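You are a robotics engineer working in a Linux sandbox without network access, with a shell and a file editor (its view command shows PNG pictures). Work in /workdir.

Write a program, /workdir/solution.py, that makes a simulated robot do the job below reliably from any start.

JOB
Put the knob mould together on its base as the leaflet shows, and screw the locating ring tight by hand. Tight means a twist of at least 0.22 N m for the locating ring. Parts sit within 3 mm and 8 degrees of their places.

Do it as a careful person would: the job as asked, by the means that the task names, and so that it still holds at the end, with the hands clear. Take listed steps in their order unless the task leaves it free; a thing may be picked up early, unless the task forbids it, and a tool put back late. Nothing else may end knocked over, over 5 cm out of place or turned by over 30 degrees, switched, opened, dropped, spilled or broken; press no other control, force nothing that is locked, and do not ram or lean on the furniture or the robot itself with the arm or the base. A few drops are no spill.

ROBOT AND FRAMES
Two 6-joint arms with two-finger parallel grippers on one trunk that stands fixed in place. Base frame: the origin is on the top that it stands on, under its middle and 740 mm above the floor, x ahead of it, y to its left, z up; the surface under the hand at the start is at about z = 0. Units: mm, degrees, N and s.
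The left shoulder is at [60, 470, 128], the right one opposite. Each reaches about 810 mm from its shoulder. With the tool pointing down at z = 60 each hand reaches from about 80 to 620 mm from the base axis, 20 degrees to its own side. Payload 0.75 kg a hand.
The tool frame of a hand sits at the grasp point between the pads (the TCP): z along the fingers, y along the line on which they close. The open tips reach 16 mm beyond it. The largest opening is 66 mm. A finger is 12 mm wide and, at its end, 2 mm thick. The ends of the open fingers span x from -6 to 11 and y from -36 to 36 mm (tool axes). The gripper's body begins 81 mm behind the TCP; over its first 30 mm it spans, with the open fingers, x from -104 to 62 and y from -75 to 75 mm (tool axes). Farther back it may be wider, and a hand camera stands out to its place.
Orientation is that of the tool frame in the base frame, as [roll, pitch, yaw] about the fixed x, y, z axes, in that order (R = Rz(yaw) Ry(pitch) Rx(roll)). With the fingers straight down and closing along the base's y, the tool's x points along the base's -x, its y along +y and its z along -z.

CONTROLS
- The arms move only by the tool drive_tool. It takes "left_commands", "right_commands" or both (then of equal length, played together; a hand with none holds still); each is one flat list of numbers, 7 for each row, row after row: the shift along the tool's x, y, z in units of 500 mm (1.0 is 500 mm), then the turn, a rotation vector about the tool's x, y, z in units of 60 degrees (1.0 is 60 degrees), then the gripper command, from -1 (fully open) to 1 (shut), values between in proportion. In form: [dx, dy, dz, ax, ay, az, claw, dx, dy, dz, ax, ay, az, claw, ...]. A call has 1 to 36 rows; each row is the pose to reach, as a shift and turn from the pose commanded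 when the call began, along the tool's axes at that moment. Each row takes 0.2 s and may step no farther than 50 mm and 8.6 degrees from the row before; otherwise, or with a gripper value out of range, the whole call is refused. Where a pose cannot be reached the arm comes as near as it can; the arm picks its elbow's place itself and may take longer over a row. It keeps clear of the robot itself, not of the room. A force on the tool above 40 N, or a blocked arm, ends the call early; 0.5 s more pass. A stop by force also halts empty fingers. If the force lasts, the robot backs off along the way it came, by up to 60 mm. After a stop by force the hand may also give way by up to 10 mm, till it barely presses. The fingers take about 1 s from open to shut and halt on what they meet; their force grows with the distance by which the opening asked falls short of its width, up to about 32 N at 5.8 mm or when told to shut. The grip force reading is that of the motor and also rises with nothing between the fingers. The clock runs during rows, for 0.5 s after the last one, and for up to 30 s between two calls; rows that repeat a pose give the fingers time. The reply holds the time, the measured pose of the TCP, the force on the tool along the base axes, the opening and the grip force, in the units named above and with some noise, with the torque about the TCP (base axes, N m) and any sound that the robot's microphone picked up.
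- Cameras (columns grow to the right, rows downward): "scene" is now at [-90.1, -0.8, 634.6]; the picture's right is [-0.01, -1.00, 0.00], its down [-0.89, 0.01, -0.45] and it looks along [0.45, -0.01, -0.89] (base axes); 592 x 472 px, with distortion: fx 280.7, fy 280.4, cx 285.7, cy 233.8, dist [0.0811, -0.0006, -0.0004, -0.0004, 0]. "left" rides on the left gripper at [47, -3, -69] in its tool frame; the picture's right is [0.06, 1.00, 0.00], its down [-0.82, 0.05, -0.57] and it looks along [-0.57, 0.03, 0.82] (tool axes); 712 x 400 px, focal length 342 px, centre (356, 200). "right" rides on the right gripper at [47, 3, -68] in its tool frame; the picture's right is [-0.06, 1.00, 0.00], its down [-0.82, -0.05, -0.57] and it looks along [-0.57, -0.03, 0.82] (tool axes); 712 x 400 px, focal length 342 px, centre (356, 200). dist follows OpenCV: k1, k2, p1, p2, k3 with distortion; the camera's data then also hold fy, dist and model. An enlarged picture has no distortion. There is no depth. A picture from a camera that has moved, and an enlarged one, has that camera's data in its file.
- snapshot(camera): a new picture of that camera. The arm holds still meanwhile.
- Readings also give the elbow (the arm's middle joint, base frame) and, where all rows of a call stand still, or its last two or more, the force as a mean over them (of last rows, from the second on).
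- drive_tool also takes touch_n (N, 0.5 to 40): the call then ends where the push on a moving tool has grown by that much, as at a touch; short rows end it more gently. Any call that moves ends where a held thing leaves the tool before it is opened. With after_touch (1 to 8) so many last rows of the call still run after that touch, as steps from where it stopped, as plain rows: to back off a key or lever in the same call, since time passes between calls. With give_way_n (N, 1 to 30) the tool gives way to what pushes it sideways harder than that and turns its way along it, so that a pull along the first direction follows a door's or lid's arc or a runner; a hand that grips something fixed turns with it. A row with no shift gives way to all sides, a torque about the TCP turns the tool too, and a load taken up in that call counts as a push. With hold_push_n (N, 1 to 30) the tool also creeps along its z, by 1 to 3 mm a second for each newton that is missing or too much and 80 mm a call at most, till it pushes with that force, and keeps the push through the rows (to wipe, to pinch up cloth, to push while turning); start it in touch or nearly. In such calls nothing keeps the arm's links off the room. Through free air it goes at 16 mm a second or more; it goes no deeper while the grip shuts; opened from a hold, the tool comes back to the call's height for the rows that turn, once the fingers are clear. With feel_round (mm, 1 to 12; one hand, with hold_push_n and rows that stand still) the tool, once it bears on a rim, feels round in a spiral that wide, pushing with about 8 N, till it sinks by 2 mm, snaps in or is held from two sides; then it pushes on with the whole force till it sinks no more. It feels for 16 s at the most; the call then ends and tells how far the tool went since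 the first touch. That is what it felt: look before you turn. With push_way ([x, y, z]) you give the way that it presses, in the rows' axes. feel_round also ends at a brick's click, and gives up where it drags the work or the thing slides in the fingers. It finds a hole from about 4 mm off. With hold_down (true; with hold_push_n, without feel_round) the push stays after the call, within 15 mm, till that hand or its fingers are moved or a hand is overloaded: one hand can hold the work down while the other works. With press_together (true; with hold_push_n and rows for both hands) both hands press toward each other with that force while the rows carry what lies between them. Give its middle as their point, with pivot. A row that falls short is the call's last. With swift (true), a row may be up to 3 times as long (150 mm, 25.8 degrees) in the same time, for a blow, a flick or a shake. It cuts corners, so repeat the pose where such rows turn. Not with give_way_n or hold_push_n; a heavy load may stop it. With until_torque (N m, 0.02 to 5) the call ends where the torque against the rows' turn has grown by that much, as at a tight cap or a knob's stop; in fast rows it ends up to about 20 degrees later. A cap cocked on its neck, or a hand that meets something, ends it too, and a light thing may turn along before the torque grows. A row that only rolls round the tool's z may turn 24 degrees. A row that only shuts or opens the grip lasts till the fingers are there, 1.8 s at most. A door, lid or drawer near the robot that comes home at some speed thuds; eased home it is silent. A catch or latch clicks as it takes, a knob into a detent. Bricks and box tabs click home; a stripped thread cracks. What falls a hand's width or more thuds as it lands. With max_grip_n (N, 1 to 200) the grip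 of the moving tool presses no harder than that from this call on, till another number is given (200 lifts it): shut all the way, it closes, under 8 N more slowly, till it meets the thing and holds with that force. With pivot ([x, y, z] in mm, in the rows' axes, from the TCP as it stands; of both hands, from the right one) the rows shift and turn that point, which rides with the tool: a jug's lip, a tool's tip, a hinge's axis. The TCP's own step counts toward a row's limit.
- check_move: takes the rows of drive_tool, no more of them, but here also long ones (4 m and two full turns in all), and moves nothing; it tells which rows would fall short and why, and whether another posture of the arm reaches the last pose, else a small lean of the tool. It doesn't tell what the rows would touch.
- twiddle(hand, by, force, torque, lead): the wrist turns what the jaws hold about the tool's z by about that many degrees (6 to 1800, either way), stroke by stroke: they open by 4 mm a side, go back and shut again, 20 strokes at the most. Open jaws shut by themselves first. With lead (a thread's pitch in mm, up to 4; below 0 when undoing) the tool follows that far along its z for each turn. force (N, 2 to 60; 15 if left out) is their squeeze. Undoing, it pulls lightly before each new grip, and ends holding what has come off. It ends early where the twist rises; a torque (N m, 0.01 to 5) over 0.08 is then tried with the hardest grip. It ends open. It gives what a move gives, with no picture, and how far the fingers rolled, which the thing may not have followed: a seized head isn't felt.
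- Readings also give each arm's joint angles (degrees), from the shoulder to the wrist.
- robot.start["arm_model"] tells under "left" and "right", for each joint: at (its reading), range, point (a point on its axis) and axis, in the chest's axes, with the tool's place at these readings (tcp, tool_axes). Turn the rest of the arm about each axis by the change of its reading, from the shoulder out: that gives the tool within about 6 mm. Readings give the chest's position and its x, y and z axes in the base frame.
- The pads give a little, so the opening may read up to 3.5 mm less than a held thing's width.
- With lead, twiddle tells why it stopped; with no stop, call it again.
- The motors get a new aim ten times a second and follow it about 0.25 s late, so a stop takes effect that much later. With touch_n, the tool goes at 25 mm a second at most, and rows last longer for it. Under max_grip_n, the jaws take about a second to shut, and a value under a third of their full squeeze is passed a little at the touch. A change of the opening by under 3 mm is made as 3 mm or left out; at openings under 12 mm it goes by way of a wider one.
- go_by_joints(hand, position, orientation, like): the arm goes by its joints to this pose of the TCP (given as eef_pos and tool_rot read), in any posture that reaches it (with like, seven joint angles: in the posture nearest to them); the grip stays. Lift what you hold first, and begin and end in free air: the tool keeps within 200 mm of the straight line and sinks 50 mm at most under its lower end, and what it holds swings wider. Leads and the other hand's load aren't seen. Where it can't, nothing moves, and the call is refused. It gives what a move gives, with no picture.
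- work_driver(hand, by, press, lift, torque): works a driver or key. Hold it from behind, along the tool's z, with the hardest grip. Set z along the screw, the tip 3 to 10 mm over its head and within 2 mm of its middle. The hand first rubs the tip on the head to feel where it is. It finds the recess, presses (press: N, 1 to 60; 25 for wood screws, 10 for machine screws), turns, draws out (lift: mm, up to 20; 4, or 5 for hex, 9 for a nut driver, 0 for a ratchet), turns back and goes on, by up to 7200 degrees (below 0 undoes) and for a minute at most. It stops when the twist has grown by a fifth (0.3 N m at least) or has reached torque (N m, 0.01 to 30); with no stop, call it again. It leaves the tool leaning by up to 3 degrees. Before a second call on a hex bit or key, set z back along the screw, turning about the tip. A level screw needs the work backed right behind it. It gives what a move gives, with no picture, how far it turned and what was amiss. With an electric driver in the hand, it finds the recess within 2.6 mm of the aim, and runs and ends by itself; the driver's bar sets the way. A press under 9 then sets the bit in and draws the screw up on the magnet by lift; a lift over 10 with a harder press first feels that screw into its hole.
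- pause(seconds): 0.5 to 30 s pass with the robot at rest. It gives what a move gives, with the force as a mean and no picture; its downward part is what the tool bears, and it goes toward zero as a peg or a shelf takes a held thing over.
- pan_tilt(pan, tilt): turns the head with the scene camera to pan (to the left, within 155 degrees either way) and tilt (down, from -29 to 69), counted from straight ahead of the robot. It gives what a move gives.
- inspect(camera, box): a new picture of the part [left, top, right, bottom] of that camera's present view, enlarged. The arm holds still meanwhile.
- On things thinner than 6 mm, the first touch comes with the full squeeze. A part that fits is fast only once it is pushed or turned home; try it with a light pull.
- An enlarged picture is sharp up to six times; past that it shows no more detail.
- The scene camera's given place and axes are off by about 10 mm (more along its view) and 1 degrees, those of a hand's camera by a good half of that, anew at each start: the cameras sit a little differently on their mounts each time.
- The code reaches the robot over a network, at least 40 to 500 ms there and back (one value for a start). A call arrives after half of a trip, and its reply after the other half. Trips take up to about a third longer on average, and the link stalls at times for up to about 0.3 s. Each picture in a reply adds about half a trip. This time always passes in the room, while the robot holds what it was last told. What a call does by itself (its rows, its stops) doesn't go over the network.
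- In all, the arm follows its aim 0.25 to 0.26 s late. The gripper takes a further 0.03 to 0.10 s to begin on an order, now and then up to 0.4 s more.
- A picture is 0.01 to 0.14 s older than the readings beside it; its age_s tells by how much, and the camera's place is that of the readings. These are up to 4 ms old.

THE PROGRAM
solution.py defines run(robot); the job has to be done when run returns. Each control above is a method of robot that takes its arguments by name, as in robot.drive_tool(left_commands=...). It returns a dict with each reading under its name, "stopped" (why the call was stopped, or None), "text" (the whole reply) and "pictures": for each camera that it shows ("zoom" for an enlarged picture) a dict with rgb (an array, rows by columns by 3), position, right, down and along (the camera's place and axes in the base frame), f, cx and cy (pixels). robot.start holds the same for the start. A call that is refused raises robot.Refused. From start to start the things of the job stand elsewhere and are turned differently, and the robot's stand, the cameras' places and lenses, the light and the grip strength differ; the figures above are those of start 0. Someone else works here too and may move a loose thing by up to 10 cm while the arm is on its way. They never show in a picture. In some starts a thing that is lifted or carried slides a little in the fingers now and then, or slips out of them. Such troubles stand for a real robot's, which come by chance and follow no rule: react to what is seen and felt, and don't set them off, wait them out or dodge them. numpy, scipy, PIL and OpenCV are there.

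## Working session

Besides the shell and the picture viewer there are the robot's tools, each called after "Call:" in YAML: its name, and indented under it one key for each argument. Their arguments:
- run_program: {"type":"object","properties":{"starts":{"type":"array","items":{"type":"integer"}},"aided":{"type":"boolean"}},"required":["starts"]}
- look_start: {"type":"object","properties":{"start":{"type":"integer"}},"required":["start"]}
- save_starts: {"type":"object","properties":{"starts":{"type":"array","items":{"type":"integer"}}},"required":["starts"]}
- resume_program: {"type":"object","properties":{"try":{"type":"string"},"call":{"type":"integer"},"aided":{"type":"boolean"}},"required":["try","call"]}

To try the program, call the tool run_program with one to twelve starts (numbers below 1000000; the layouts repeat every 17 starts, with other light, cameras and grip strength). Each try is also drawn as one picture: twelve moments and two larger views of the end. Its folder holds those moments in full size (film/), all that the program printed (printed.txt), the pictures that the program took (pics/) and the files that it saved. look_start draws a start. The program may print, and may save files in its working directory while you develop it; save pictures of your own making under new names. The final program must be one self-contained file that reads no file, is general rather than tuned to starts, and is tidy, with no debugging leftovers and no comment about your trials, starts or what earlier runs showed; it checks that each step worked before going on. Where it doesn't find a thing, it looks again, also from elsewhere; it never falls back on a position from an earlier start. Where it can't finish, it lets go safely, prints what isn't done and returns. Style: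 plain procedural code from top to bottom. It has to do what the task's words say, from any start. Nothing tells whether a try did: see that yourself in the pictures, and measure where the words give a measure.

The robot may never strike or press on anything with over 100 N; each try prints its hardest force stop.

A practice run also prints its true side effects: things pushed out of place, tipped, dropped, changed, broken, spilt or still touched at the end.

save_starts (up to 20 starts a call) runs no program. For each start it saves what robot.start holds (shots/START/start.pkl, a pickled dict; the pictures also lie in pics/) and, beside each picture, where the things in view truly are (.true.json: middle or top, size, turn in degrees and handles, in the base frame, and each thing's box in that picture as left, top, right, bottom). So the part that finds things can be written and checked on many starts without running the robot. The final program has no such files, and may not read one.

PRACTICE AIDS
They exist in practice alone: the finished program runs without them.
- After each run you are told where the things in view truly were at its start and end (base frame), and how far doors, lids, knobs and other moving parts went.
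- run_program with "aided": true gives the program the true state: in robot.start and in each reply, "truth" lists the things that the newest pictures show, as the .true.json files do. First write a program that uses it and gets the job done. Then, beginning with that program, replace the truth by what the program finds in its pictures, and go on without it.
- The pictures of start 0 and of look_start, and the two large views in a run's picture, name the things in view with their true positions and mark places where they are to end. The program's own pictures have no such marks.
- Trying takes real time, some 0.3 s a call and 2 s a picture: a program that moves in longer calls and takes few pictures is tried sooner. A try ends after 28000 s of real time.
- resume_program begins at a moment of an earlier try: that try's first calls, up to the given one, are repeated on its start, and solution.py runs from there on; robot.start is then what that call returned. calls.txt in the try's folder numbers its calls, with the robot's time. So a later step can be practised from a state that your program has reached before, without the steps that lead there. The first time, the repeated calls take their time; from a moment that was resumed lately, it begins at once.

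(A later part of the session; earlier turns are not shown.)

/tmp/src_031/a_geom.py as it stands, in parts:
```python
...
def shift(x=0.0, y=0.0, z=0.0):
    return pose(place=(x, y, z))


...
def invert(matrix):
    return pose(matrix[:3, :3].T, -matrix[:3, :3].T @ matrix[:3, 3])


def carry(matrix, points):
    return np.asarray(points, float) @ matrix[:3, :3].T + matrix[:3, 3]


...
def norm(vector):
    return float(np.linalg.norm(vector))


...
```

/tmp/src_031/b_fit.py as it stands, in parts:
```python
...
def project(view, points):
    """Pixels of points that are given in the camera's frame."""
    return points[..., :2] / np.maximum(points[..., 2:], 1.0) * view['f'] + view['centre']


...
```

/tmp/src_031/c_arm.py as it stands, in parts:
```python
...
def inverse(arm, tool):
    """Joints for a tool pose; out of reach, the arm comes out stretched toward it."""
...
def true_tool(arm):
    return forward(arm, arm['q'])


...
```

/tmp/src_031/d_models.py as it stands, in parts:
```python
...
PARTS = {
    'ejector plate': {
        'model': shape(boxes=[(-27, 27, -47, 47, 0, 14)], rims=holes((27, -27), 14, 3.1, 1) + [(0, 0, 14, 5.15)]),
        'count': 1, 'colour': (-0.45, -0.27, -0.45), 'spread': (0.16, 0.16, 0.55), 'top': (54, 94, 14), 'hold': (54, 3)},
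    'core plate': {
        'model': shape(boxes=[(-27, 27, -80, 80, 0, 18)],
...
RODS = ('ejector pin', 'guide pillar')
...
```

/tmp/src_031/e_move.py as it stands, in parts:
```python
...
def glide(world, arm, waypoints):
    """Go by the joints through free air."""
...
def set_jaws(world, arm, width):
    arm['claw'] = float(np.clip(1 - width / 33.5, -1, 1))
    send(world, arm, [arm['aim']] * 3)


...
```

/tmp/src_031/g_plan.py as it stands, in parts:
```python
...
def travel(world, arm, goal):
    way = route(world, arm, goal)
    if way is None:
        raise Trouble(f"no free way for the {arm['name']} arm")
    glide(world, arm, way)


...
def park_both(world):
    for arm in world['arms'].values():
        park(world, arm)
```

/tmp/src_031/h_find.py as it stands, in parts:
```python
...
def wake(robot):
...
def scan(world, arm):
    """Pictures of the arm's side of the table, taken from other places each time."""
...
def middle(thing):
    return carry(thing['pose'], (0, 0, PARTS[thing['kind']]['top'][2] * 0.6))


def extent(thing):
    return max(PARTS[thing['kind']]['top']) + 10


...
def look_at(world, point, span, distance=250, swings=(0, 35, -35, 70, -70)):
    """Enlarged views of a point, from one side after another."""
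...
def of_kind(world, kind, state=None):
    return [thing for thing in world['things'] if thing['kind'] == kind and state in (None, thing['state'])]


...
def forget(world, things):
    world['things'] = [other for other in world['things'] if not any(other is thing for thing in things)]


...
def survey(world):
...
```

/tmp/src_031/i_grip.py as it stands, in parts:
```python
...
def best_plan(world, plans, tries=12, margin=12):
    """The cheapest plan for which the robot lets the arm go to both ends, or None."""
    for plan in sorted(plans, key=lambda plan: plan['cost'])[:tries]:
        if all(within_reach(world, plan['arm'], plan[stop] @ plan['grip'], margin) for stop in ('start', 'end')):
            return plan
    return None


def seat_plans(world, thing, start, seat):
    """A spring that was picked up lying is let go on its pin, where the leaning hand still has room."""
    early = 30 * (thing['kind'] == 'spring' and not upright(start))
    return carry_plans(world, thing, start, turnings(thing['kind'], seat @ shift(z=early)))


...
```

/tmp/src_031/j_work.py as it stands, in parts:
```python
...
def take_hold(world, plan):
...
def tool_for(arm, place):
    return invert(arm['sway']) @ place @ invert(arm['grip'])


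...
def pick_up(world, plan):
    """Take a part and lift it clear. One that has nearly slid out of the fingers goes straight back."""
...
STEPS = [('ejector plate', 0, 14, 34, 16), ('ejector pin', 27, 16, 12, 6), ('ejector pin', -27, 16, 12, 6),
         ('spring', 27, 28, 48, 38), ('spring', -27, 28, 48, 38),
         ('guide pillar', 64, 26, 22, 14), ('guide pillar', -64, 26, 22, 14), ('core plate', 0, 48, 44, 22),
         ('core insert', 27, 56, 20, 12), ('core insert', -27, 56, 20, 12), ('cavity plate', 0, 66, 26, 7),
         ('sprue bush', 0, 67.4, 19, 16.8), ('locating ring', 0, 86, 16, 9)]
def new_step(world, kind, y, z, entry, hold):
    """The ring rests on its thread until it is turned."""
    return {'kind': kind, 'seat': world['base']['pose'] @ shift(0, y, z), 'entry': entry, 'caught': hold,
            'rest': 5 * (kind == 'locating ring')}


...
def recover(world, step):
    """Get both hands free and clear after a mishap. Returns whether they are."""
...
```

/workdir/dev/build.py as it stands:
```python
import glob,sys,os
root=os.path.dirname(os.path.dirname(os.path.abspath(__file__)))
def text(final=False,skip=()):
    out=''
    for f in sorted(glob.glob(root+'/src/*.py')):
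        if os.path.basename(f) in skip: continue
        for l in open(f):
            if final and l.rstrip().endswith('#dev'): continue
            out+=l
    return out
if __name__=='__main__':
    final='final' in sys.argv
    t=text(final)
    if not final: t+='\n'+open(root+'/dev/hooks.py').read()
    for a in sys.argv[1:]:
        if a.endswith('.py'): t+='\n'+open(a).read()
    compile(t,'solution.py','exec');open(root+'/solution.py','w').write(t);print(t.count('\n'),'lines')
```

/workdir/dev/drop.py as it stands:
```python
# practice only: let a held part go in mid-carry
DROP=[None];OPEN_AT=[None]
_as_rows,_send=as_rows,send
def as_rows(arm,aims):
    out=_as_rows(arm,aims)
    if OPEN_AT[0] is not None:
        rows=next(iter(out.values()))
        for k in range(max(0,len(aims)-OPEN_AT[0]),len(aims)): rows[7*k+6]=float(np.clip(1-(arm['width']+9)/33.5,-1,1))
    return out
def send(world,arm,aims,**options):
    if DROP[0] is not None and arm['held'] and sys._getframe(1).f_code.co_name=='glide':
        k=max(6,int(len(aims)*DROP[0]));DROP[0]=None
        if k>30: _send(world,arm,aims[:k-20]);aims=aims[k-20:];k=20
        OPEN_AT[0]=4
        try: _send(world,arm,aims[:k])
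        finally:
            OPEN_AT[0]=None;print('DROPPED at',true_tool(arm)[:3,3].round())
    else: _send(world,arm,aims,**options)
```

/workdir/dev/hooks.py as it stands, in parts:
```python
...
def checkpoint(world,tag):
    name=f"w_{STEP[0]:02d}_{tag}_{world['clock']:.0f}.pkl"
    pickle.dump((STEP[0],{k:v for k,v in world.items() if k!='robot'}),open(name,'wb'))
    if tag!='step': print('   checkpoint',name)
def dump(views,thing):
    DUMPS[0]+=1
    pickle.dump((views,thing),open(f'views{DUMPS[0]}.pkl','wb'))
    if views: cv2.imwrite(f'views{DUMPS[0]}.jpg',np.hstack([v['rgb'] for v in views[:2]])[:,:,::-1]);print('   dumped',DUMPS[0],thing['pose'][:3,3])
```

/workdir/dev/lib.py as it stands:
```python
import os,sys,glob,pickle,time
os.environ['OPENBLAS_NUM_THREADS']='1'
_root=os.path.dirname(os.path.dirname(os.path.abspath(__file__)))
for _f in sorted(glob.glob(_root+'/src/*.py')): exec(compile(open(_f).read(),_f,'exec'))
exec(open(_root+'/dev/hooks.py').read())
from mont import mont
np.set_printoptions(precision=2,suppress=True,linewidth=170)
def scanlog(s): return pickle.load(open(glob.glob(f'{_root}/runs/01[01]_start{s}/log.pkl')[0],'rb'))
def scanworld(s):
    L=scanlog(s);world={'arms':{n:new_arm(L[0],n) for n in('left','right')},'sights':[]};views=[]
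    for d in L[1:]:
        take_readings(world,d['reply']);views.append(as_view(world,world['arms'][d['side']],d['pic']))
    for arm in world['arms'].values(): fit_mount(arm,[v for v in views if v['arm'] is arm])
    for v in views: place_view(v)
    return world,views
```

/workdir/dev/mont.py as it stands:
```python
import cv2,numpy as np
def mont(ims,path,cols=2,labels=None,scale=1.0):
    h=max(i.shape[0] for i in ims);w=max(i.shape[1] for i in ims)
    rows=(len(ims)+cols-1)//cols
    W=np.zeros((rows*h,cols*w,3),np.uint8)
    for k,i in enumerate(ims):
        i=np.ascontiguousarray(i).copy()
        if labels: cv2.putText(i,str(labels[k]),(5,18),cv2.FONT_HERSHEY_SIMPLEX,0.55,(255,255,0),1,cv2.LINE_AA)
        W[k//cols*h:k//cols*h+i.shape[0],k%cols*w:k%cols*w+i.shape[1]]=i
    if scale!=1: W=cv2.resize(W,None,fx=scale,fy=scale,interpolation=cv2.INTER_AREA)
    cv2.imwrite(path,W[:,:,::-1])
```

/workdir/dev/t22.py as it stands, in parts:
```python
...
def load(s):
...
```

```bash
cd /workdir; cat > dev/drop_main.py <<'E'
def slim(world): return {k:v for k,v in world.items() if k not in('robot','sights')}
def run(robot):
    np.set_printoptions(precision=2,suppress=True,linewidth=170)
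    sys.stdout=open('out.txt','w',buffering=1)
    try:
        world=wake(robot);survey(world);rnd=np.random.default_rng(int(abs(world['base']['pose'][0,3])*1000))
        for k in list(rnd.permutation([1,5,3,8,11,12]))+[rnd.choice([0,7,10])]:
            step=new_step(world,*STEPS[k]);kind=step['kind']
            park_both(world)
            plan=best_plan(world,[p for t in of_kind(world,kind,'loose') for p in seat_plans(world,t,t['pose'],step['seat'])])
            if not plan: continue
            arm,thing=plan['arm'],plan['thing']
            try:
                if kind in RODS and rnd.uniform()<0.4:
                    take_hold(world,plan);DROP[0]=rnd.uniform(0.7,1.0)
                    glide(world,arm,[inverse(arm,shift(z=45)@true_tool(arm))])
                else:
                    pick_up(world,plan);DROP[0]=rnd.uniform(0.35,0.95)
                    travel(world,arm,inverse(arm,tool_for(arm,plan['end']@shift(z=step['entry']+22))))
            except Trouble as t: print(t)
            DROP[0]=None;recover(world,step)
            if thing['state']!='lost': continue
            for a in world['arms'].values(): set_jaws(world,a,70)
            forget(world,[thing])
            wide=list(itertools.islice(look_at(world,middle(thing)*(1,1,0),None,340),3))
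            truth=robot.snapshot(camera='scene').get('truth',[])+robot.snapshot(camera=wide[-1]['arm']['name']).get('truth',[])
            if isinstance(truth,dict): truth=truth['things']
            mine=[t for t in truth if t['name'].endswith(kind) and all(norm(middle(o)[:2]-t['centre'][:2])>14 for o in of_kind(world,kind))]
            zoom=[]
            if mine:
                point=np.r_[mine[0]['centre'][:2],8]+np.r_[rnd.normal(size=2)*5,0]
                zoom=list(itertools.islice(look_at(world,point,extent(thing)+70,220,(0,60,-60,30,-30)),3))
            print('CASE',kind,mine[:1] and (mine[0]['centre'],mine[0]['tilt']))
            DUMPS[0]+=1;pickle.dump(dict(world=slim(world),thing=thing,wide=wide,zoom=zoom,truth=truth,mine=mine[:1],point=point if mine else None),open(f'case{DUMPS[0]}.pkl','wb'))
            checkpoint(world,'case')
        views=[]
        for arm in world['arms'].values():
            park_both(world);views+=scan(world,arm)
        dump(views,world['base']);park_both(world);checkpoint(world,'dropped')
    except Exception as e: traceback.print_exc(file=sys.stdout);print('FAILED',e)
E
python dev/build.py dev/drop.py dev/drop_main.py
```

```text
2109 lines
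```

Call:
run_program:
  starts: [1,2,4,6,7,8,10,11,12,13]
  aided: true

```text
start 1: the program ran to its end; ended at 928 s after 659 calls; force stops 0; side effects: none; picture: runs/033_start1/film.png
truly, at the start (base frame, mm): core plate middle [304.0, 333.0, 9.0], turned -87.0 degrees; cavity plate middle [408.0, 360.0, 14.0], turned -88.0 degrees; ejector pin middle [355.0, -55.0, 34.0], turned -90.0 degrees; guide pillar middle [355.0, -205.0, 37.0], turned -90.0 degrees; core insert middle [477.0, -143.0, 10.0], turned 118.0 degrees; ejector pin middle [355.0, -105.0, 34.0], turned -90.0 degrees; guide pillar middle [355.0, -255.0, 37.0], turned -90.0 degrees; return spring middle [296.0, -63.0, 10.0], turned 111.0 degrees; core insert middle [414.0, -351.0, 10.0], turned 152.0 degrees; sprue bush middle [375.0, 220.0, 18.0], turned 151.0 degrees; mould base middle [290.0, 110.0, 24.0], turned -90.0 degrees; mould leaflet middle [605.0, 179.0, 133.0], turned -93.0 degrees
truly, at the end (base frame, mm): core plate middle [304.0, 333.0, 9.0], turned -87.0 degrees; cavity plate middle [415.0, 167.0, 15.0], turned -64.0 degrees; guide pillar middle [355.0, -205.0, 37.0], turned -90.0 degrees; core insert middle [410.0, -7.0, 12.0], turned 100.0 degrees; ejector pin middle [355.0, -105.0, 34.0], turned -90.0 degrees; guide pillar middle [355.0, -255.0, 37.0], turned -90.0 degrees; return spring middle [296.0, -63.0, 10.0], turned 111.0 degrees; core insert middle [414.0, -351.0, 10.0], turned 152.0 degrees; sprue bush middle [426.0, 233.0, 10.0], turned 123.0 degrees; locating ring middle [265.0, -175.0, 10.0], turned -118.0 degrees; mould base middle [290.0, 110.0, 24.0], turned -90.0 degrees; wide nozzle middle [350.0, -780.0, 251.0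], turned -90.0 degrees

start 2: the program ran to its end; ended at 943 s after 642 calls; force stops 0; side effects: none; picture: runs/033_start2/film.png
truly, at the start (base frame, mm): ejector plate middle [29.0, 249.0, 7.0], turned -64.0 degrees; core plate middle [170.0, 291.0, 9.0], turned 87.0 degrees; cavity plate middle [311.0, 178.0, 14.0], turned 76.0 degrees; core insert middle [430.0, -279.0, 10.0], turned -44.0 degrees; sprue bush middle [339.0, -132.0, 18.0], turned -104.0 degrees; mould base middle [190.0, 60.0, 24.0], turned -90.0 degrees; mould leaflet middle [507.0, 45.0, 133.0], turned -96.0 degrees; hot end leaflet middle [538.0, -560.0, 133.0], turned -90.0 degrees; wide nozzle middle [250.0, -830.0, 251.0], turned -90.0 degrees
truly, at the end (base frame, mm): ejector plate middle [29.0, 249.0, 7.0], turned -64.0 degrees; core plate middle [170.0, 291.0, 9.0], turned 87.0 degrees; cavity plate middle [311.0, 169.0, 14.0], turned 77.0 degrees; ejector pin middle [191.0, -86.0, 3.0], turned -76.0 degrees; guide pillar middle [255.0, -255.0, 37.0], turned -90.0 degrees; core insert middle [188.0, -267.0, 10.0], turned 69.0 degrees; ejector pin middle [255.0, -155.0, 34.0], turned -90.0 degrees; guide pillar middle [255.0, -305.0, 37.0], turned -90.0 degrees; return spring middle [129.0, -99.0, 10.0], turned -152.0 degrees; core insert middle [304.0, -68.0, 10.0], turned -3.0 degrees; sprue bush middle [332.0, -40.0, 11.0], turned -72.0 degrees; mould base middle [190.0, 60.0, 24.0], turned -90.0 degrees; hot end leaflet middle [538.0, -560.0, 133.0], turned -90.0 degrees; brown test plug middle [220.0, 686.0, 6.0], turned 0.0 degrees

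start 4: the program ran to its end; ended at 1042 s after 662 calls; force stops 0; side effects: none; picture: runs/033_start4/film.png
truly, at the start (base frame, mm): ejector plate middle [159.0, 209.0, 7.0], turned 105.0 degrees; core plate middle [429.0, 166.0, 9.0], turned -91.0 degrees; cavity plate middle [464.0, 345.0, 14.0], turned -134.0 degrees; ejector pin middle [355.0, -155.0, 34.0], turned -90.0 degrees; guide pillar middle [355.0, -305.0, 37.0], turned -90.0 degrees; return spring middle [337.0, -409.0, 10.0], turned -169.0 degrees; core insert middle [194.0, 6.0, 10.0], turned 169.0 degrees; ejector pin middle [355.0, -205.0, 34.0], turned -90.0 degrees; guide pillar middle [355.0, -355.0, 37.0], turned -90.0 degrees; return spring middle [284.0, -302.0, 10.0], turned -1.0 degrees; core insert middle [366.0, -65.0, 10.0], turned -176.0 degrees; sprue bush middle [418.0, -177.0, 18.0], turned 146.0 degrees; locating ring middle [269.0, -247.0, 10.0], turned -143.0 degrees; mould base middle [290.0, 10.0, 24.0], turned -90.0 degrees; mould leaflet middle [575.0, -24.0, 133.0], turned -92.0 degrees; hot end leaflet middle [638.0, -610.0, 133.0], turned -90.0 degrees
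truly, at the end (base frame, mm): ejector plate middle [159.0, 209.0, 7.0], turned 105.0 degrees; core plate middle [429.0, 166.0, 9.0], turned -91.0 degrees; cavity plate middle [431.0, 215.0, 32.0], turned -177.0 degrees; ejector pin middle [363.0, -176.0, 27.0], turned -162.0 degrees; guide pillar middle [355.0, -305.0, 37.0], turned -90.0 degrees; return spring middle [337.0, -409.0, 10.0], turned -169.0 degrees; core insert middle [179.0, 10.0, 12.0], turned -111.0 degrees; ejector pin middle [355.0, -205.0, 34.0], turned -90.0 degrees; guide pillar middle [355.0, -355.0, 37.0], turned -88.0 degrees; return spring middle [397.0, -33.0, 7.0], turned 85.0 degrees; core insert middle [370.0, -69.0, 10.0], turned -178.0 degrees; sprue bush middle [362.0, 84.0, 11.0], turned -68.0 degrees; locating ring middle [435.0, -22.0, 10.0], turned 90.0 degrees; blue test plug middle [224.0, 636.0, 6.0], turned 0.0 degrees; red test plug middle [272.0, 636.0, 6.0], turned 0.0 degrees; brown test plug middle [320.0, 636.0, 6.0], turned 0.0 degrees

start 6: the program ran to its end; ended at 900 s after 636 calls; force stops 0; side effects: none; picture: runs/033_start6/film.png
truly, at the start (base frame, mm): core plate middle [238.0, 602.0, 9.0], turned -19.0 degrees; cavity plate middle [474.0, 580.0, 14.0], turned 84.0 degrees; ejector pin middle [355.0, 95.0, 34.0], turned -90.0 degrees; guide pillar middle [355.0, -55.0, 37.0], turned -90.0 degrees; return spring middle [439.0, 274.0, 10.0], turned -71.0 degrees; core insert middle [319.0, -148.0, 10.0], turned 61.0 degrees; ejector pin middle [355.0, 45.0, 34.0], turned -90.0 degrees; guide pillar middle [355.0, -105.0, 37.0], turned -90.0 degrees; core insert middle [291.0, 130.0, 10.0], turned -88.0 degrees; sprue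 bush middle [466.0, -21.0, 18.0], turned 33.0 degrees; locating ring middle [447.0, 117.0, 10.0], turned 43.0 degrees; mould base middle [290.0, 260.0, 24.0], turned -90.0 degrees; mould leaflet middle [605.0, 255.0, 133.0], turned -87.0 degrees; hot end leaflet middle [639.0, -360.0, 133.0], turned -90.0 degrees
truly, at the end (base frame, mm): core plate middle [238.0, 602.0, 9.0], turned -19.0 degrees; cavity plate middle [464.0, 480.0, 14.0], turned 54.0 degrees; return spring middle [439.0, 274.0, 10.0], turned -71.0 degrees; core insert middle [319.0, -148.0, 10.0], turned 61.0 degrees; guide pillar middle [355.0, -105.0, 37.0], turned -90.0 degrees; sprue bush middle [381.0, 207.0, 11.0], turned -17.0 degrees; locating ring middle [442.0, 122.0, 10.0], turned 43.0 degrees; wide nozzle middle [350.0, -630.0, 251.0], turned -90.0 degrees; mould base middle [290.0, 260.0, 24.0], turned -90.0 degrees; screw-on guard middle [350.0, -630.0, 160.0], turned -90.0 degrees; stripped gun body middle [350.0, -565.0, 75.0], turned -90.0 degrees; mould leaflet middle [605.0, 255.0, 133.0], turned -87.0 degrees

start 7: the program ran to its end; ended at 891 s after 651 calls; force stops 0; side effects: none; picture: runs/033_start7/film.png
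truly, at the start (base frame, mm): ejector plate middle [143.0, 299.0, 7.0], turned -75.0 degrees; core plate middle [253.0, 241.0, 9.0], turned -94.0 degrees; cavity plate middle [429.0, 341.0, 14.0], turned 160.0 degrees; ejector pin middle [305.0, -155.0, 34.0], turned -90.0 degrees; guide pillar middle [305.0, -305.0, 37.0], turned -90.0 degrees; return spring middle [30.0, 78.0, 10.0], turned 142.0 degrees; core insert middle [148.0, -247.0, 10.0], turned -34.0 degrees; ejector pin middle [305.0, -205.0, 34.0], turned -90.0 degrees; guide pillar middle [305.0, -355.0, 37.0], turned -90.0 degrees; return spring middle [328.0, -56.0, 10.0], turned -156.0 degrees; core insert middle [385.0, -413.0, 10.0], turned -71.0 degrees; sprue bush middle [244.0, -313.0, 18.0], turned -21.0 degrees; locating ring middle [407.0, -336.0, 10.0], turned 144.0 degrees; mould base middle [240.0, 10.0, 24.0], turned -90.0 degrees; mould leaflet middle [539.0, -9.0, 133.0], turned -91.0 degrees; hot end leaflet middle [588.0, -610.0, 133.0], turned -90.0 degrees
truly, at the end (base frame, mm): ejector plate middle [143.0, 299.0, 7.0], turned -75.0 degrees; core plate middle [251.0, 233.0, 9.0], turned -98.0 degrees; cavity plate middle [429.0, 341.0, 14.0], turned 160.0 degrees; ejector pin middle [305.0, -155.0, 34.0], turned -90.0 degrees; guide pillar middle [305.0, -305.0, 37.0], turned -90.0 degrees; return spring middle [30.0, 78.0, 10.0], turned 142.0 degrees; core insert middle [148.0, -247.0, 10.0], turned -34.0 degrees; ejector pin middle [310.0, -67.0, 10.0], turned 123.0 degrees; guide pillar middle [358.0, -202.0, 6.0], turned -19.0 degrees; return spring middle [317.0, -16.0, 7.0], turned 157.0 degrees; core insert middle [397.0, -118.0, 11.0], turned 130.0 degrees;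 sprue bush middle [239.0, -278.0, 11.0], turned -80.0 degrees; locating ring middle [434.0, -414.0, 10.0], turned 146.0 degrees; red test plug middle [222.0, 636.0, 6.0], turned 0.0 degrees; brown test plug middle [270.0, 636.0, 6.0], turned 0.0 degrees; blue test plug middle [174.0, 636.0, 6.0], turned 0.0 degrees

start 8: the program ran to its end; ended at 804 s after 644 calls; force stops 0; side effects: none; picture: runs/033_start8/film.png
truly, at the start (base frame, mm): core plate middle [343.0, 243.0, 9.0], turned -96.0 degrees; cavity plate middle [425.0, 196.0, 14.0], turned -90.0 degrees; ejector pin middle [355.0, -205.0, 34.0], turned -90.0 degrees; guide pillar middle [355.0, -355.0, 37.0], turned -90.0 degrees; ejector pin middle [355.0, -255.0, 34.0], turned -90.0 degrees; guide pillar middle [355.0, -405.0, 37.0], turned -90.0 degrees; sprue bush middle [297.0, -171.0, 18.0], turned -45.0 degrees; locating ring middle [262.0, -245.0, 10.0], turned -151.0 degrees; mould base middle [290.0, -40.0, 24.0], turned -90.0 degrees; mould leaflet middle [609.0, -81.0, 133.0], turned -94.0 degrees
truly, at the end (base frame, mm): core plate middle [353.0, -7.0, 17.0], turned -90.0 degrees; cavity plate middle [425.0, 196.0, 14.0], turned -90.0 degrees; ejector pin middle [355.0, -206.0, 34.0], turned -90.0 degrees; guide pillar middle [355.0, -355.0, 37.0], turned -90.0 degrees; core insert middle [183.0, 66.0, 10.0], turned 147.0 degrees; ejector pin middle [355.0, -255.0, 34.0], turned -90.0 degrees; guide pillar middle [354.0, -405.0, 37.0], turned -89.0 degrees; return spring middle [474.0, -36.0, 10.0], turned 0.0 degrees; sprue bush middle [331.0, -169.0, 11.0], turned 123.0 degrees; locating ring middle [236.0, -191.0, 21.0], turned 115.0 degrees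; blue test plug middle [224.0, 586.0, 6.0], turned 0.0 degrees; red test plug middle [272.0, 586.0, 6.0], turned 0.0 degrees; brown test plug middle [320.0, 586.0, 6.0], turned 0.0 degrees; yellow test plug middle [368.0, 586.0, 6.0], turned 0.0 degrees; black test plug middle [248.0, 646.0, 6.0], turned 0.0 degrees; purple test plug middle [294.0, 646.0, 6.0], turned 180.0 degrees

start 10: the program ran to its end; ended at 772 s after 597 calls; force stops 0; side effects: none; picture: runs/033_start10/film.png
truly, at the start (base frame, mm): cavity plate middle [432.0, 398.0, 14.0], turned 37.0 degrees; ejector pin middle [355.0, -105.0, 34.0], turned -90.0 degrees; guide pillar middle [355.0, -255.0, 37.0], turned -90.0 degrees; ejector pin middle [355.0, -155.0, 34.0], turned -90.0 degrees; guide pillar middle [355.0, -305.0, 37.0], turned -90.0 degrees; core insert middle [512.0, -275.0, 10.0], turned 97.0 degrees; locating ring middle [404.0, 20.0, 10.0], turned 45.0 degrees; mould base middle [290.0, 60.0, 24.0], turned -90.0 degrees; mould leaflet middle [551.0, -19.0, 133.0], turned -90.0 degrees
truly, at the end (base frame, mm): core plate middle [277.0, 304.0, 9.0], turned 79.0 degrees; cavity plate middle [432.0, 398.0, 14.0], turned 37.0 degrees; ejector pin middle [355.0, -105.0, 34.0], turned -90.0 degrees; guide pillar middle [355.0, -255.0, 37.0], turned -90.0 degrees; ejector pin middle [355.0, -155.0, 34.0], turned -90.0 degrees; guide pillar middle [355.0, -305.0, 37.0], turned -90.0 degrees; return spring middle [230.0, -301.0, 10.0], turned -51.0 degrees; core insert middle [512.0, -275.0, 10.0], turned 97.0 degrees; mould base middle [290.0, 60.0, 24.0], turned -90.0 degrees; blue test plug middle [224.0, 686.0, 6.0], turned 0.0 degrees

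start 11: the program ran to its end; ended at 1104 s after 649 calls; force stops 0; side effects: none; picture: runs/033_start11/film.png
truly, at the start (base frame, mm): core plate middle [254.0, 352.0, 9.0], turned -91.0 degrees; cavity plate middle [362.0, 188.0, 14.0], turned -89.0 degrees; return spring middle [362.0, -174.0, 10.0], turned 135.0 degrees; core insert middle [411.0, 50.0, 10.0], turned 64.0 degrees; sprue bush middle [473.0, -205.0, 18.0], turned -115.0 degrees; locating ring middle [329.0, -83.0, 10.0], turned 68.0 degrees; mould base middle [240.0, 10.0, 24.0], turned -90.0 degrees; mould leaflet middle [551.0, 47.0, 133.0], turned -92.0 degrees
truly, at the end (base frame, mm): ejector plate middle [138.0, 264.0, 7.0], turned 114.0 degrees; core plate middle [254.0, 352.0, 9.0], turned -91.0 degrees; cavity plate middle [362.0, 188.0, 14.0], turned -89.0 degrees; ejector pin middle [305.0, -155.0, 34.0], turned -90.0 degrees; guide pillar middle [305.0, -305.0, 37.0], turned -90.0 degrees; return spring middle [6.0, 146.0, 7.0], turned 68.0 degrees; core insert middle [48.0, 171.0, 10.0], turned 56.0 degrees; ejector pin middle [305.0, -205.0, 34.0], turned -90.0 degrees; return spring middle [362.0, -174.0, 10.0], turned 135.0 degrees; locating ring middle [363.0, -39.0, 10.0], turned 94.0 degrees; red test plug middle [222.0, 636.0, 6.0], turned 0.0 degrees; brown test plug middle [270.0, 636.0, 6.0], turned 0.0 degrees; yellow test plug middle [318.0, 636.0, 6.0], turned 0.0 degrees

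start 12: the program ran to its end; ended at 877 s after 647 calls; force stops 0; side effects: none; picture: runs/033_start12/film.png
truly, at the start (base frame, mm): ejector plate middle [197.0, 346.0, 7.0], turned 22.0 degrees; core plate middle [327.0, 398.0, 9.0], turned -92.0 degrees; cavity plate middle [458.0, 481.0, 14.0], turned -170.0 degrees; ejector pin middle [355.0, -5.0, 34.0], turned -90.0 degrees; guide pillar middle [355.0, -155.0, 37.0], turned -90.0 degrees; ejector pin middle [355.0, -55.0, 34.0], turned -90.0 degrees; guide pillar middle [355.0, -205.0, 37.0], turned -90.0 degrees; return spring middle [282.0, -131.0, 10.0], turned -136.0 degrees; sprue bush middle [370.0, 36.0, 18.0], turned -155.0 degrees; locating ring middle [470.0, -242.0, 10.0], turned 64.0 degrees; mould base middle [290.0, 160.0, 24.0], turned -90.0 degrees; mould leaflet middle [547.0, 102.0, 133.0], turned -81.0 degrees; hot end leaflet middle [639.0, -460.0, 133.0], turned -90.0 degrees
truly, at the end (base frame, mm): ejector plate middle [217.0, 347.0, 7.0], turned -3.0 degrees; core plate middle [327.0, 398.0, 9.0], turned -92.0 degrees; cavity plate middle [458.0, 481.0, 14.0], turned -170.0 degrees; guide pillar middle [355.0, -155.0, 37.0], turned -92.0 degrees; return spring middle [314.0, 169.0, 21.0], turned -38.0 degrees; core insert middle [160.0, -195.0, 10.0], turned 2.0 degrees; guide pillar middle [355.0, -205.0, 37.0], turned -90.0 degrees; locating ring middle [534.0, -258.0, 10.0], turned 58.0 degrees; mould base middle [290.0, 160.0, 24.0], turned -90.0 degrees; wide nozzle middle [350.0, -730.0, 251.0], turned -90.0 degrees; screw-on guard middle [350.0, -730.0, 160.0], turned -90.0 degrees; stripped gun body middle [350.0, -665.0, 75.0],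 turned -90.0 degrees

start 13: the program ran to its end; ended at 824 s after 609 calls; force stops 0; side effects: none; picture: runs/033_start13/film.png
truly, at the start (base frame, mm): ejector plate middle [21.0, 217.0, 7.0], turned 137.0 degrees; core plate middle [197.0, 325.0, 9.0], turned -83.0 degrees; cavity plate middle [354.0, 323.0, 14.0], turned -97.0 degrees; ejector pin middle [305.0, -105.0, 34.0], turned -90.0 degrees; guide pillar middle [305.0, -255.0, 37.0], turned -90.0 degrees; core insert middle [341.0, 39.0, 10.0], turned -147.0 degrees; ejector pin middle [305.0, -155.0, 34.0], turned -90.0 degrees; guide pillar middle [305.0, -305.0, 37.0], turned -90.0 degrees; return spring middle [394.0, -3.0, 10.0], turned -7.0 degrees; locating ring middle [383.0, -165.0, 10.0], turned 104.0 degrees; mould base middle [240.0, 60.0, 24.0], turned -90.0 degrees; mould leaflet middle [565.0, 3.0, 133.0], turned -86.0 degrees
truly, at the end (base frame, mm):
```

```bash
cd /workdir; cat > dev/cases.py <<'E'
from lib import *
def cases(run='033'):
    for d in sorted(glob.glob(f'{_root}/runs/{run}_start*'),key=lambda d:int(d.split('start')[1])):
        for f in sorted(glob.glob(d+'/case*.pkl')):
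            c=pickle.load(open(f,'rb'));c['name']=d.split('start')[1]+'.'+f[-5]
            for t in c['world']['things'][1:]+[c['thing']]: t['model']=PARTS[t['kind']]['model']
            yield c
_root=os.path.dirname(os.path.dirname(os.path.abspath(__file__)))
if __name__=='__main__':
    for c in cases():
        m=c['mine']
        print(c['name'],c['thing']['kind'],'lost at',c['thing']['pose'][:2,3].round(),m and (m[0]['centre'],m[0]['tilt'],m[0]['yaw']),m and round(norm(c['thing']['pose'][:2,3]-m[0]['centre'][:2])),len(c['wide']),len(c['zoom']))
E
cd dev; python cases.py; grep -l FAILED ../runs/033*/out.txt
```

```text
1.1 sprue bush lost at [376. 204.] ([377.0, 218.0, 18.0], 0, 145.0) 14 3 3
1.2 guide pillar lost at [ 352. -210.] ([355.0, -205.0, 37.0], 0, -90.0) 6 3 3
1.3 spring lost at [180. 157.] ([158.0, 172.0, 10.0], 0, 11.0) 27 3 3
1.4 ejector pin lost at [290. 132.] ([277.0, 131.0, 17.0], 90, -128.0) 13 3 3
1.5 core insert lost at [373.  53.] ([410.0, -7.0, 12.0], 90, 100.0) 71 3 3
1.6 locating ring lost at [285.  76.] ([265.0, -175.0, 10.0], 0, -118.0) 252 3 3
1.7 cavity plate lost at [302. 112.] ([415.0, 167.0, 15.0], 175, -64.0) 126 3 3
2.1 locating ring lost at [175.  26.] ([17.0, -345.0, 21.0], 90, -106.0) 404 3 3
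2.2 guide pillar lost at [ 250. -306.] ([255.0, -305.0, 37.0], 0, -90.0) 5 3 3
2.3 sprue bush lost at [247.  16.] ([332.0, -40.0, 11.0], 90, -72.0) 102 3 3
2.4 ejector pin lost at [237. -20.] ([191.0, -86.0, 3.0], 90, -76.0) 81 3 3
2.5 core insert lost at [263.  -5.] ([304.0, -68.0, 10.0], 0, -3.0) 75 3 3
2.6 spring lost at [126. -84.] ([129.0, -99.0, 10.0], 0, -152.0) 16 3 3
2.7 cavity plate lost at [254. 114.] ([311.0, 169.0, 14.0], 0, 77.0) 79 3 3
4.1 core insert lost at [208.   9.] ([179.0, 10.0, 12.0], 90, -111.0) 29 3 3
4.2 locating ring lost at [286.   8.] ([434.0, -22.0, 10.0], 180, 90.0) 151 3 3
4.3 ejector pin lost at [339. -77.] ([363.0, -176.0, 27.0], 90, -162.0) 102 3 3
4.4 sprue bush lost at [318. -22.] ([362.0, 84.0, 11.0], 90, -68.0) 115 3 3
4.5 guide pillar lost at [ 349. -356.] ([355.0, -355.0, 37.0], 0, -88.0) 6 3 3
4.6 spring lost at [289.  31.] ([397.0, -33.0, 7.0], 90, 85.0) 125 3 3
4.7 cavity plate lost at [403. 147.] ([431.0, 215.0, 32.0], 0, -177.0) 73 3 3
6.1 ejector pin lost at [299. 278.] ([288.0, 240.0, 17.0], 90, -91.0) 40 3 3
6.2 spring lost at [292. 284.] ([303.0, 237.0, 21.0], 90, 169.0) 48 3 3
6.3 guide pillar lost at [358. -52.] ([355.0, -55.0, 37.0], 0, -93.0) 4 3 3
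6.4 core insert lost at [295. 137.] ([293.0, 120.0, 10.0], 0, -88.0) 17 3 3
6.5 sprue bush lost at [329. 218.] ([381.0, 207.0, 11.0], 90, -17.0) 53 3 3
6.6 locating ring lost at [403. 158.] ([442.0, 122.0, 10.0], 0, 43.0) 53 3 3
6.7 cavity plate lost at [452. 439.] ([464.0, 480.0, 14.0], 0, 54.0) 43 3 3
7.1 spring lost at [266.  13.] ([317.0, -16.0, 7.0], 90, 157.0) 59 3 3
7.2 ejector pin lost at [272. -21.] ([310.0, -67.0, 10.0], 105, 123.0) 60 3 3
7.3 sprue bush lost at [ 273. -196.] ([239.0, -278.0, 11.0], 90, -80.0) 88 3 3
7.4 locating ring lost at [ 409. -335.] ([434.0, -414.0, 10.0], 0, 146.0) 83 3 3
7.5 guide pillar lost at [ 349. -168.] ([358.0, -202.0, 6.0], 90, -19.0) 35 3 3
7.6 core insert lost at [312. -33.] ([397.0, -118.0, 11.0], 114, 130.0) 121 3 3
7.7 core plate lost at [264. 174.] ([251.0, 233.0, 9.0], 0, -98.0) 61 3 3
8.1 ejector pin lost at [ 354. -200.] ([355.0, -206.0, 34.0], 0, -90.0) 6 3 3
8.2 guide pillar lost at [ 351. -404.] ([354.0, -405.0, 37.0], 0, -89.0) 3 3 3
8.3 spring lost at [ 152. -112.] ([121.0, -174.0, 10.0], 0, 145.0) 69 3 3
8.4 locating ring lost at [ 285. -102.] ([236.0, -191.0, 21.0], 90, 115.0) 102 3 3
8.5 core insert lost at [183.  69.] ([183.0, 66.0, 10.0], 0, 147.0) 3 3 3
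8.6 sprue bush lost at [ 291. -169.] ([331.0, -169.0, 11.0], 90, 123.0) 40 3 3
8.7 core plate lost at [285. -37.] ([353.0, -7.0, 17.0], 19, -90.0) 74 3 3
10.1 sprue bush lost at [279. -17.] ([316.0, -102.0, 18.0], 180, -111.0) 92 3 3
10.2 core insert lost at [292.  82.] ([55.0, 123.0, 11.0], 114, 86.0) 240 3 3
10.3 guide pillar lost at [ 352. -307.] ([355.0, -305.0, 37.0], 0, -90.0) 4 3 3
10.4 spring lost at [281. -23.] [] [] 3 0
10.5 locating ring lost at [314.  47.] [] [] 3 0
10.6 ejector pin lost at [ 354. -107.] [] [] 3 0
10.7 core plate lost at [307. 239.] [] [] 3 0
11.1 ejector pin lost at [ 304. -205.] ([305.0, -205.0, 34.0], 0, -90.0) 1 3 3
11.2 sprue bush lost at [287. -34.] ([397.0, 93.0, 11.0], 90, -136.0) 168 3 3
11.3 core insert lost at [238.  37.] ([48.0, 171.0, 10.0], 0, 56.0) 233 3 3
11.4 locating ring lost at [252.  -1.] ([363.0, -39.0, 10.0], 180, 94.0) 117 3 3
11.5 spring lost at [ 84. 110.] ([6.0, 146.0, 7.0], 90, 68.0) 86 3 3
11.6 guide pillar lost at [240.  73.] ([258.0, 13.0, 20.0], 90, -1.0) 62 3 3
11.7 ejector plate lost at [166. 189.] ([138.0, 264.0, 7.0], 0, 114.0) 80 3 3
12.1 locating ring lost at [ 469. -200.] ([534.0, -258.0, 10.0], 0, 58.0) 87 3 3
12.2 spring lost at [289. 181.] ([314.0, 169.0, 21.0], 90, -38.0) 28 3 3
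12.3 sprue bush lost at [295. 147.] ([359.0, 102.0, 11.0], 90, -57.0) 79 3 3
12.4 core insert lost at [165.  47.] ([132.0, 36.0, 10.0], 0, -142.0) 35 3 3
12.5 ejector pin lost at [355.  -8.] ([355.0, -5.0, 34.0], 1, -96.0) 3 3 3
12.6 guide pillar lost at [ 351. -155.] ([355.0, -155.0, 37.0], 0, -92.0) 4 3 3
12.7 ejector plate lost at [238. 309.] ([217.0, 347.0, 7.0], 0, -3.0) 43 3 3
13.1 spring lost at [391.   0.] ([395.0, -2.0, 10.0], 0, -7.0) 5 3 3
13.2 locating ring lost at [ 360. -101.] [] [] 3 0
13.3 ejector pin lost at [302. -58.] ([242.0, -178.0, 3.0], 90, -117.0) 135 3 3
13.4 core insert lost at [244.  79.] ([249.0, 45.0, 24.0], 0, -32.0) 34 3 3
13.5 sprue bush lost at [233.  55.] ([143.0, -6.0, 11.0], 90, -100.0) 109 3 3
13.6 guide pillar lost at [243. 121.] [] [] 3 0
13.7 core plate lost at [252. 145.] [] [] 3 0
```

```bash
cd /workdir/dev; cat > t30.py <<'E'
from cases import *
want=sys.argv[1:]
ims=[];lab=[]
for c in cases():
    if c['name'] in want:
        for v in c['zoom']:
            p=project(v,carry(invert(v['camera']),c['mine'][0]['centre'])).astype(int)
            x=np.clip(p[0]-130,0,712-260);y=np.clip(p[1]-130,0,400-260)
            ims.append(np.uint8(255*(v['rgb'][y:y+260,x:x+260]/255)**0.6));lab.append(c['name'])
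mont(ims,'/tmp/a.png',6,lab)
E
python t30.py 4.2 11.4 8.4 1.6 10.1 7.6 4.1 7.2 4.3 11.6
```

```text
(no output)
```

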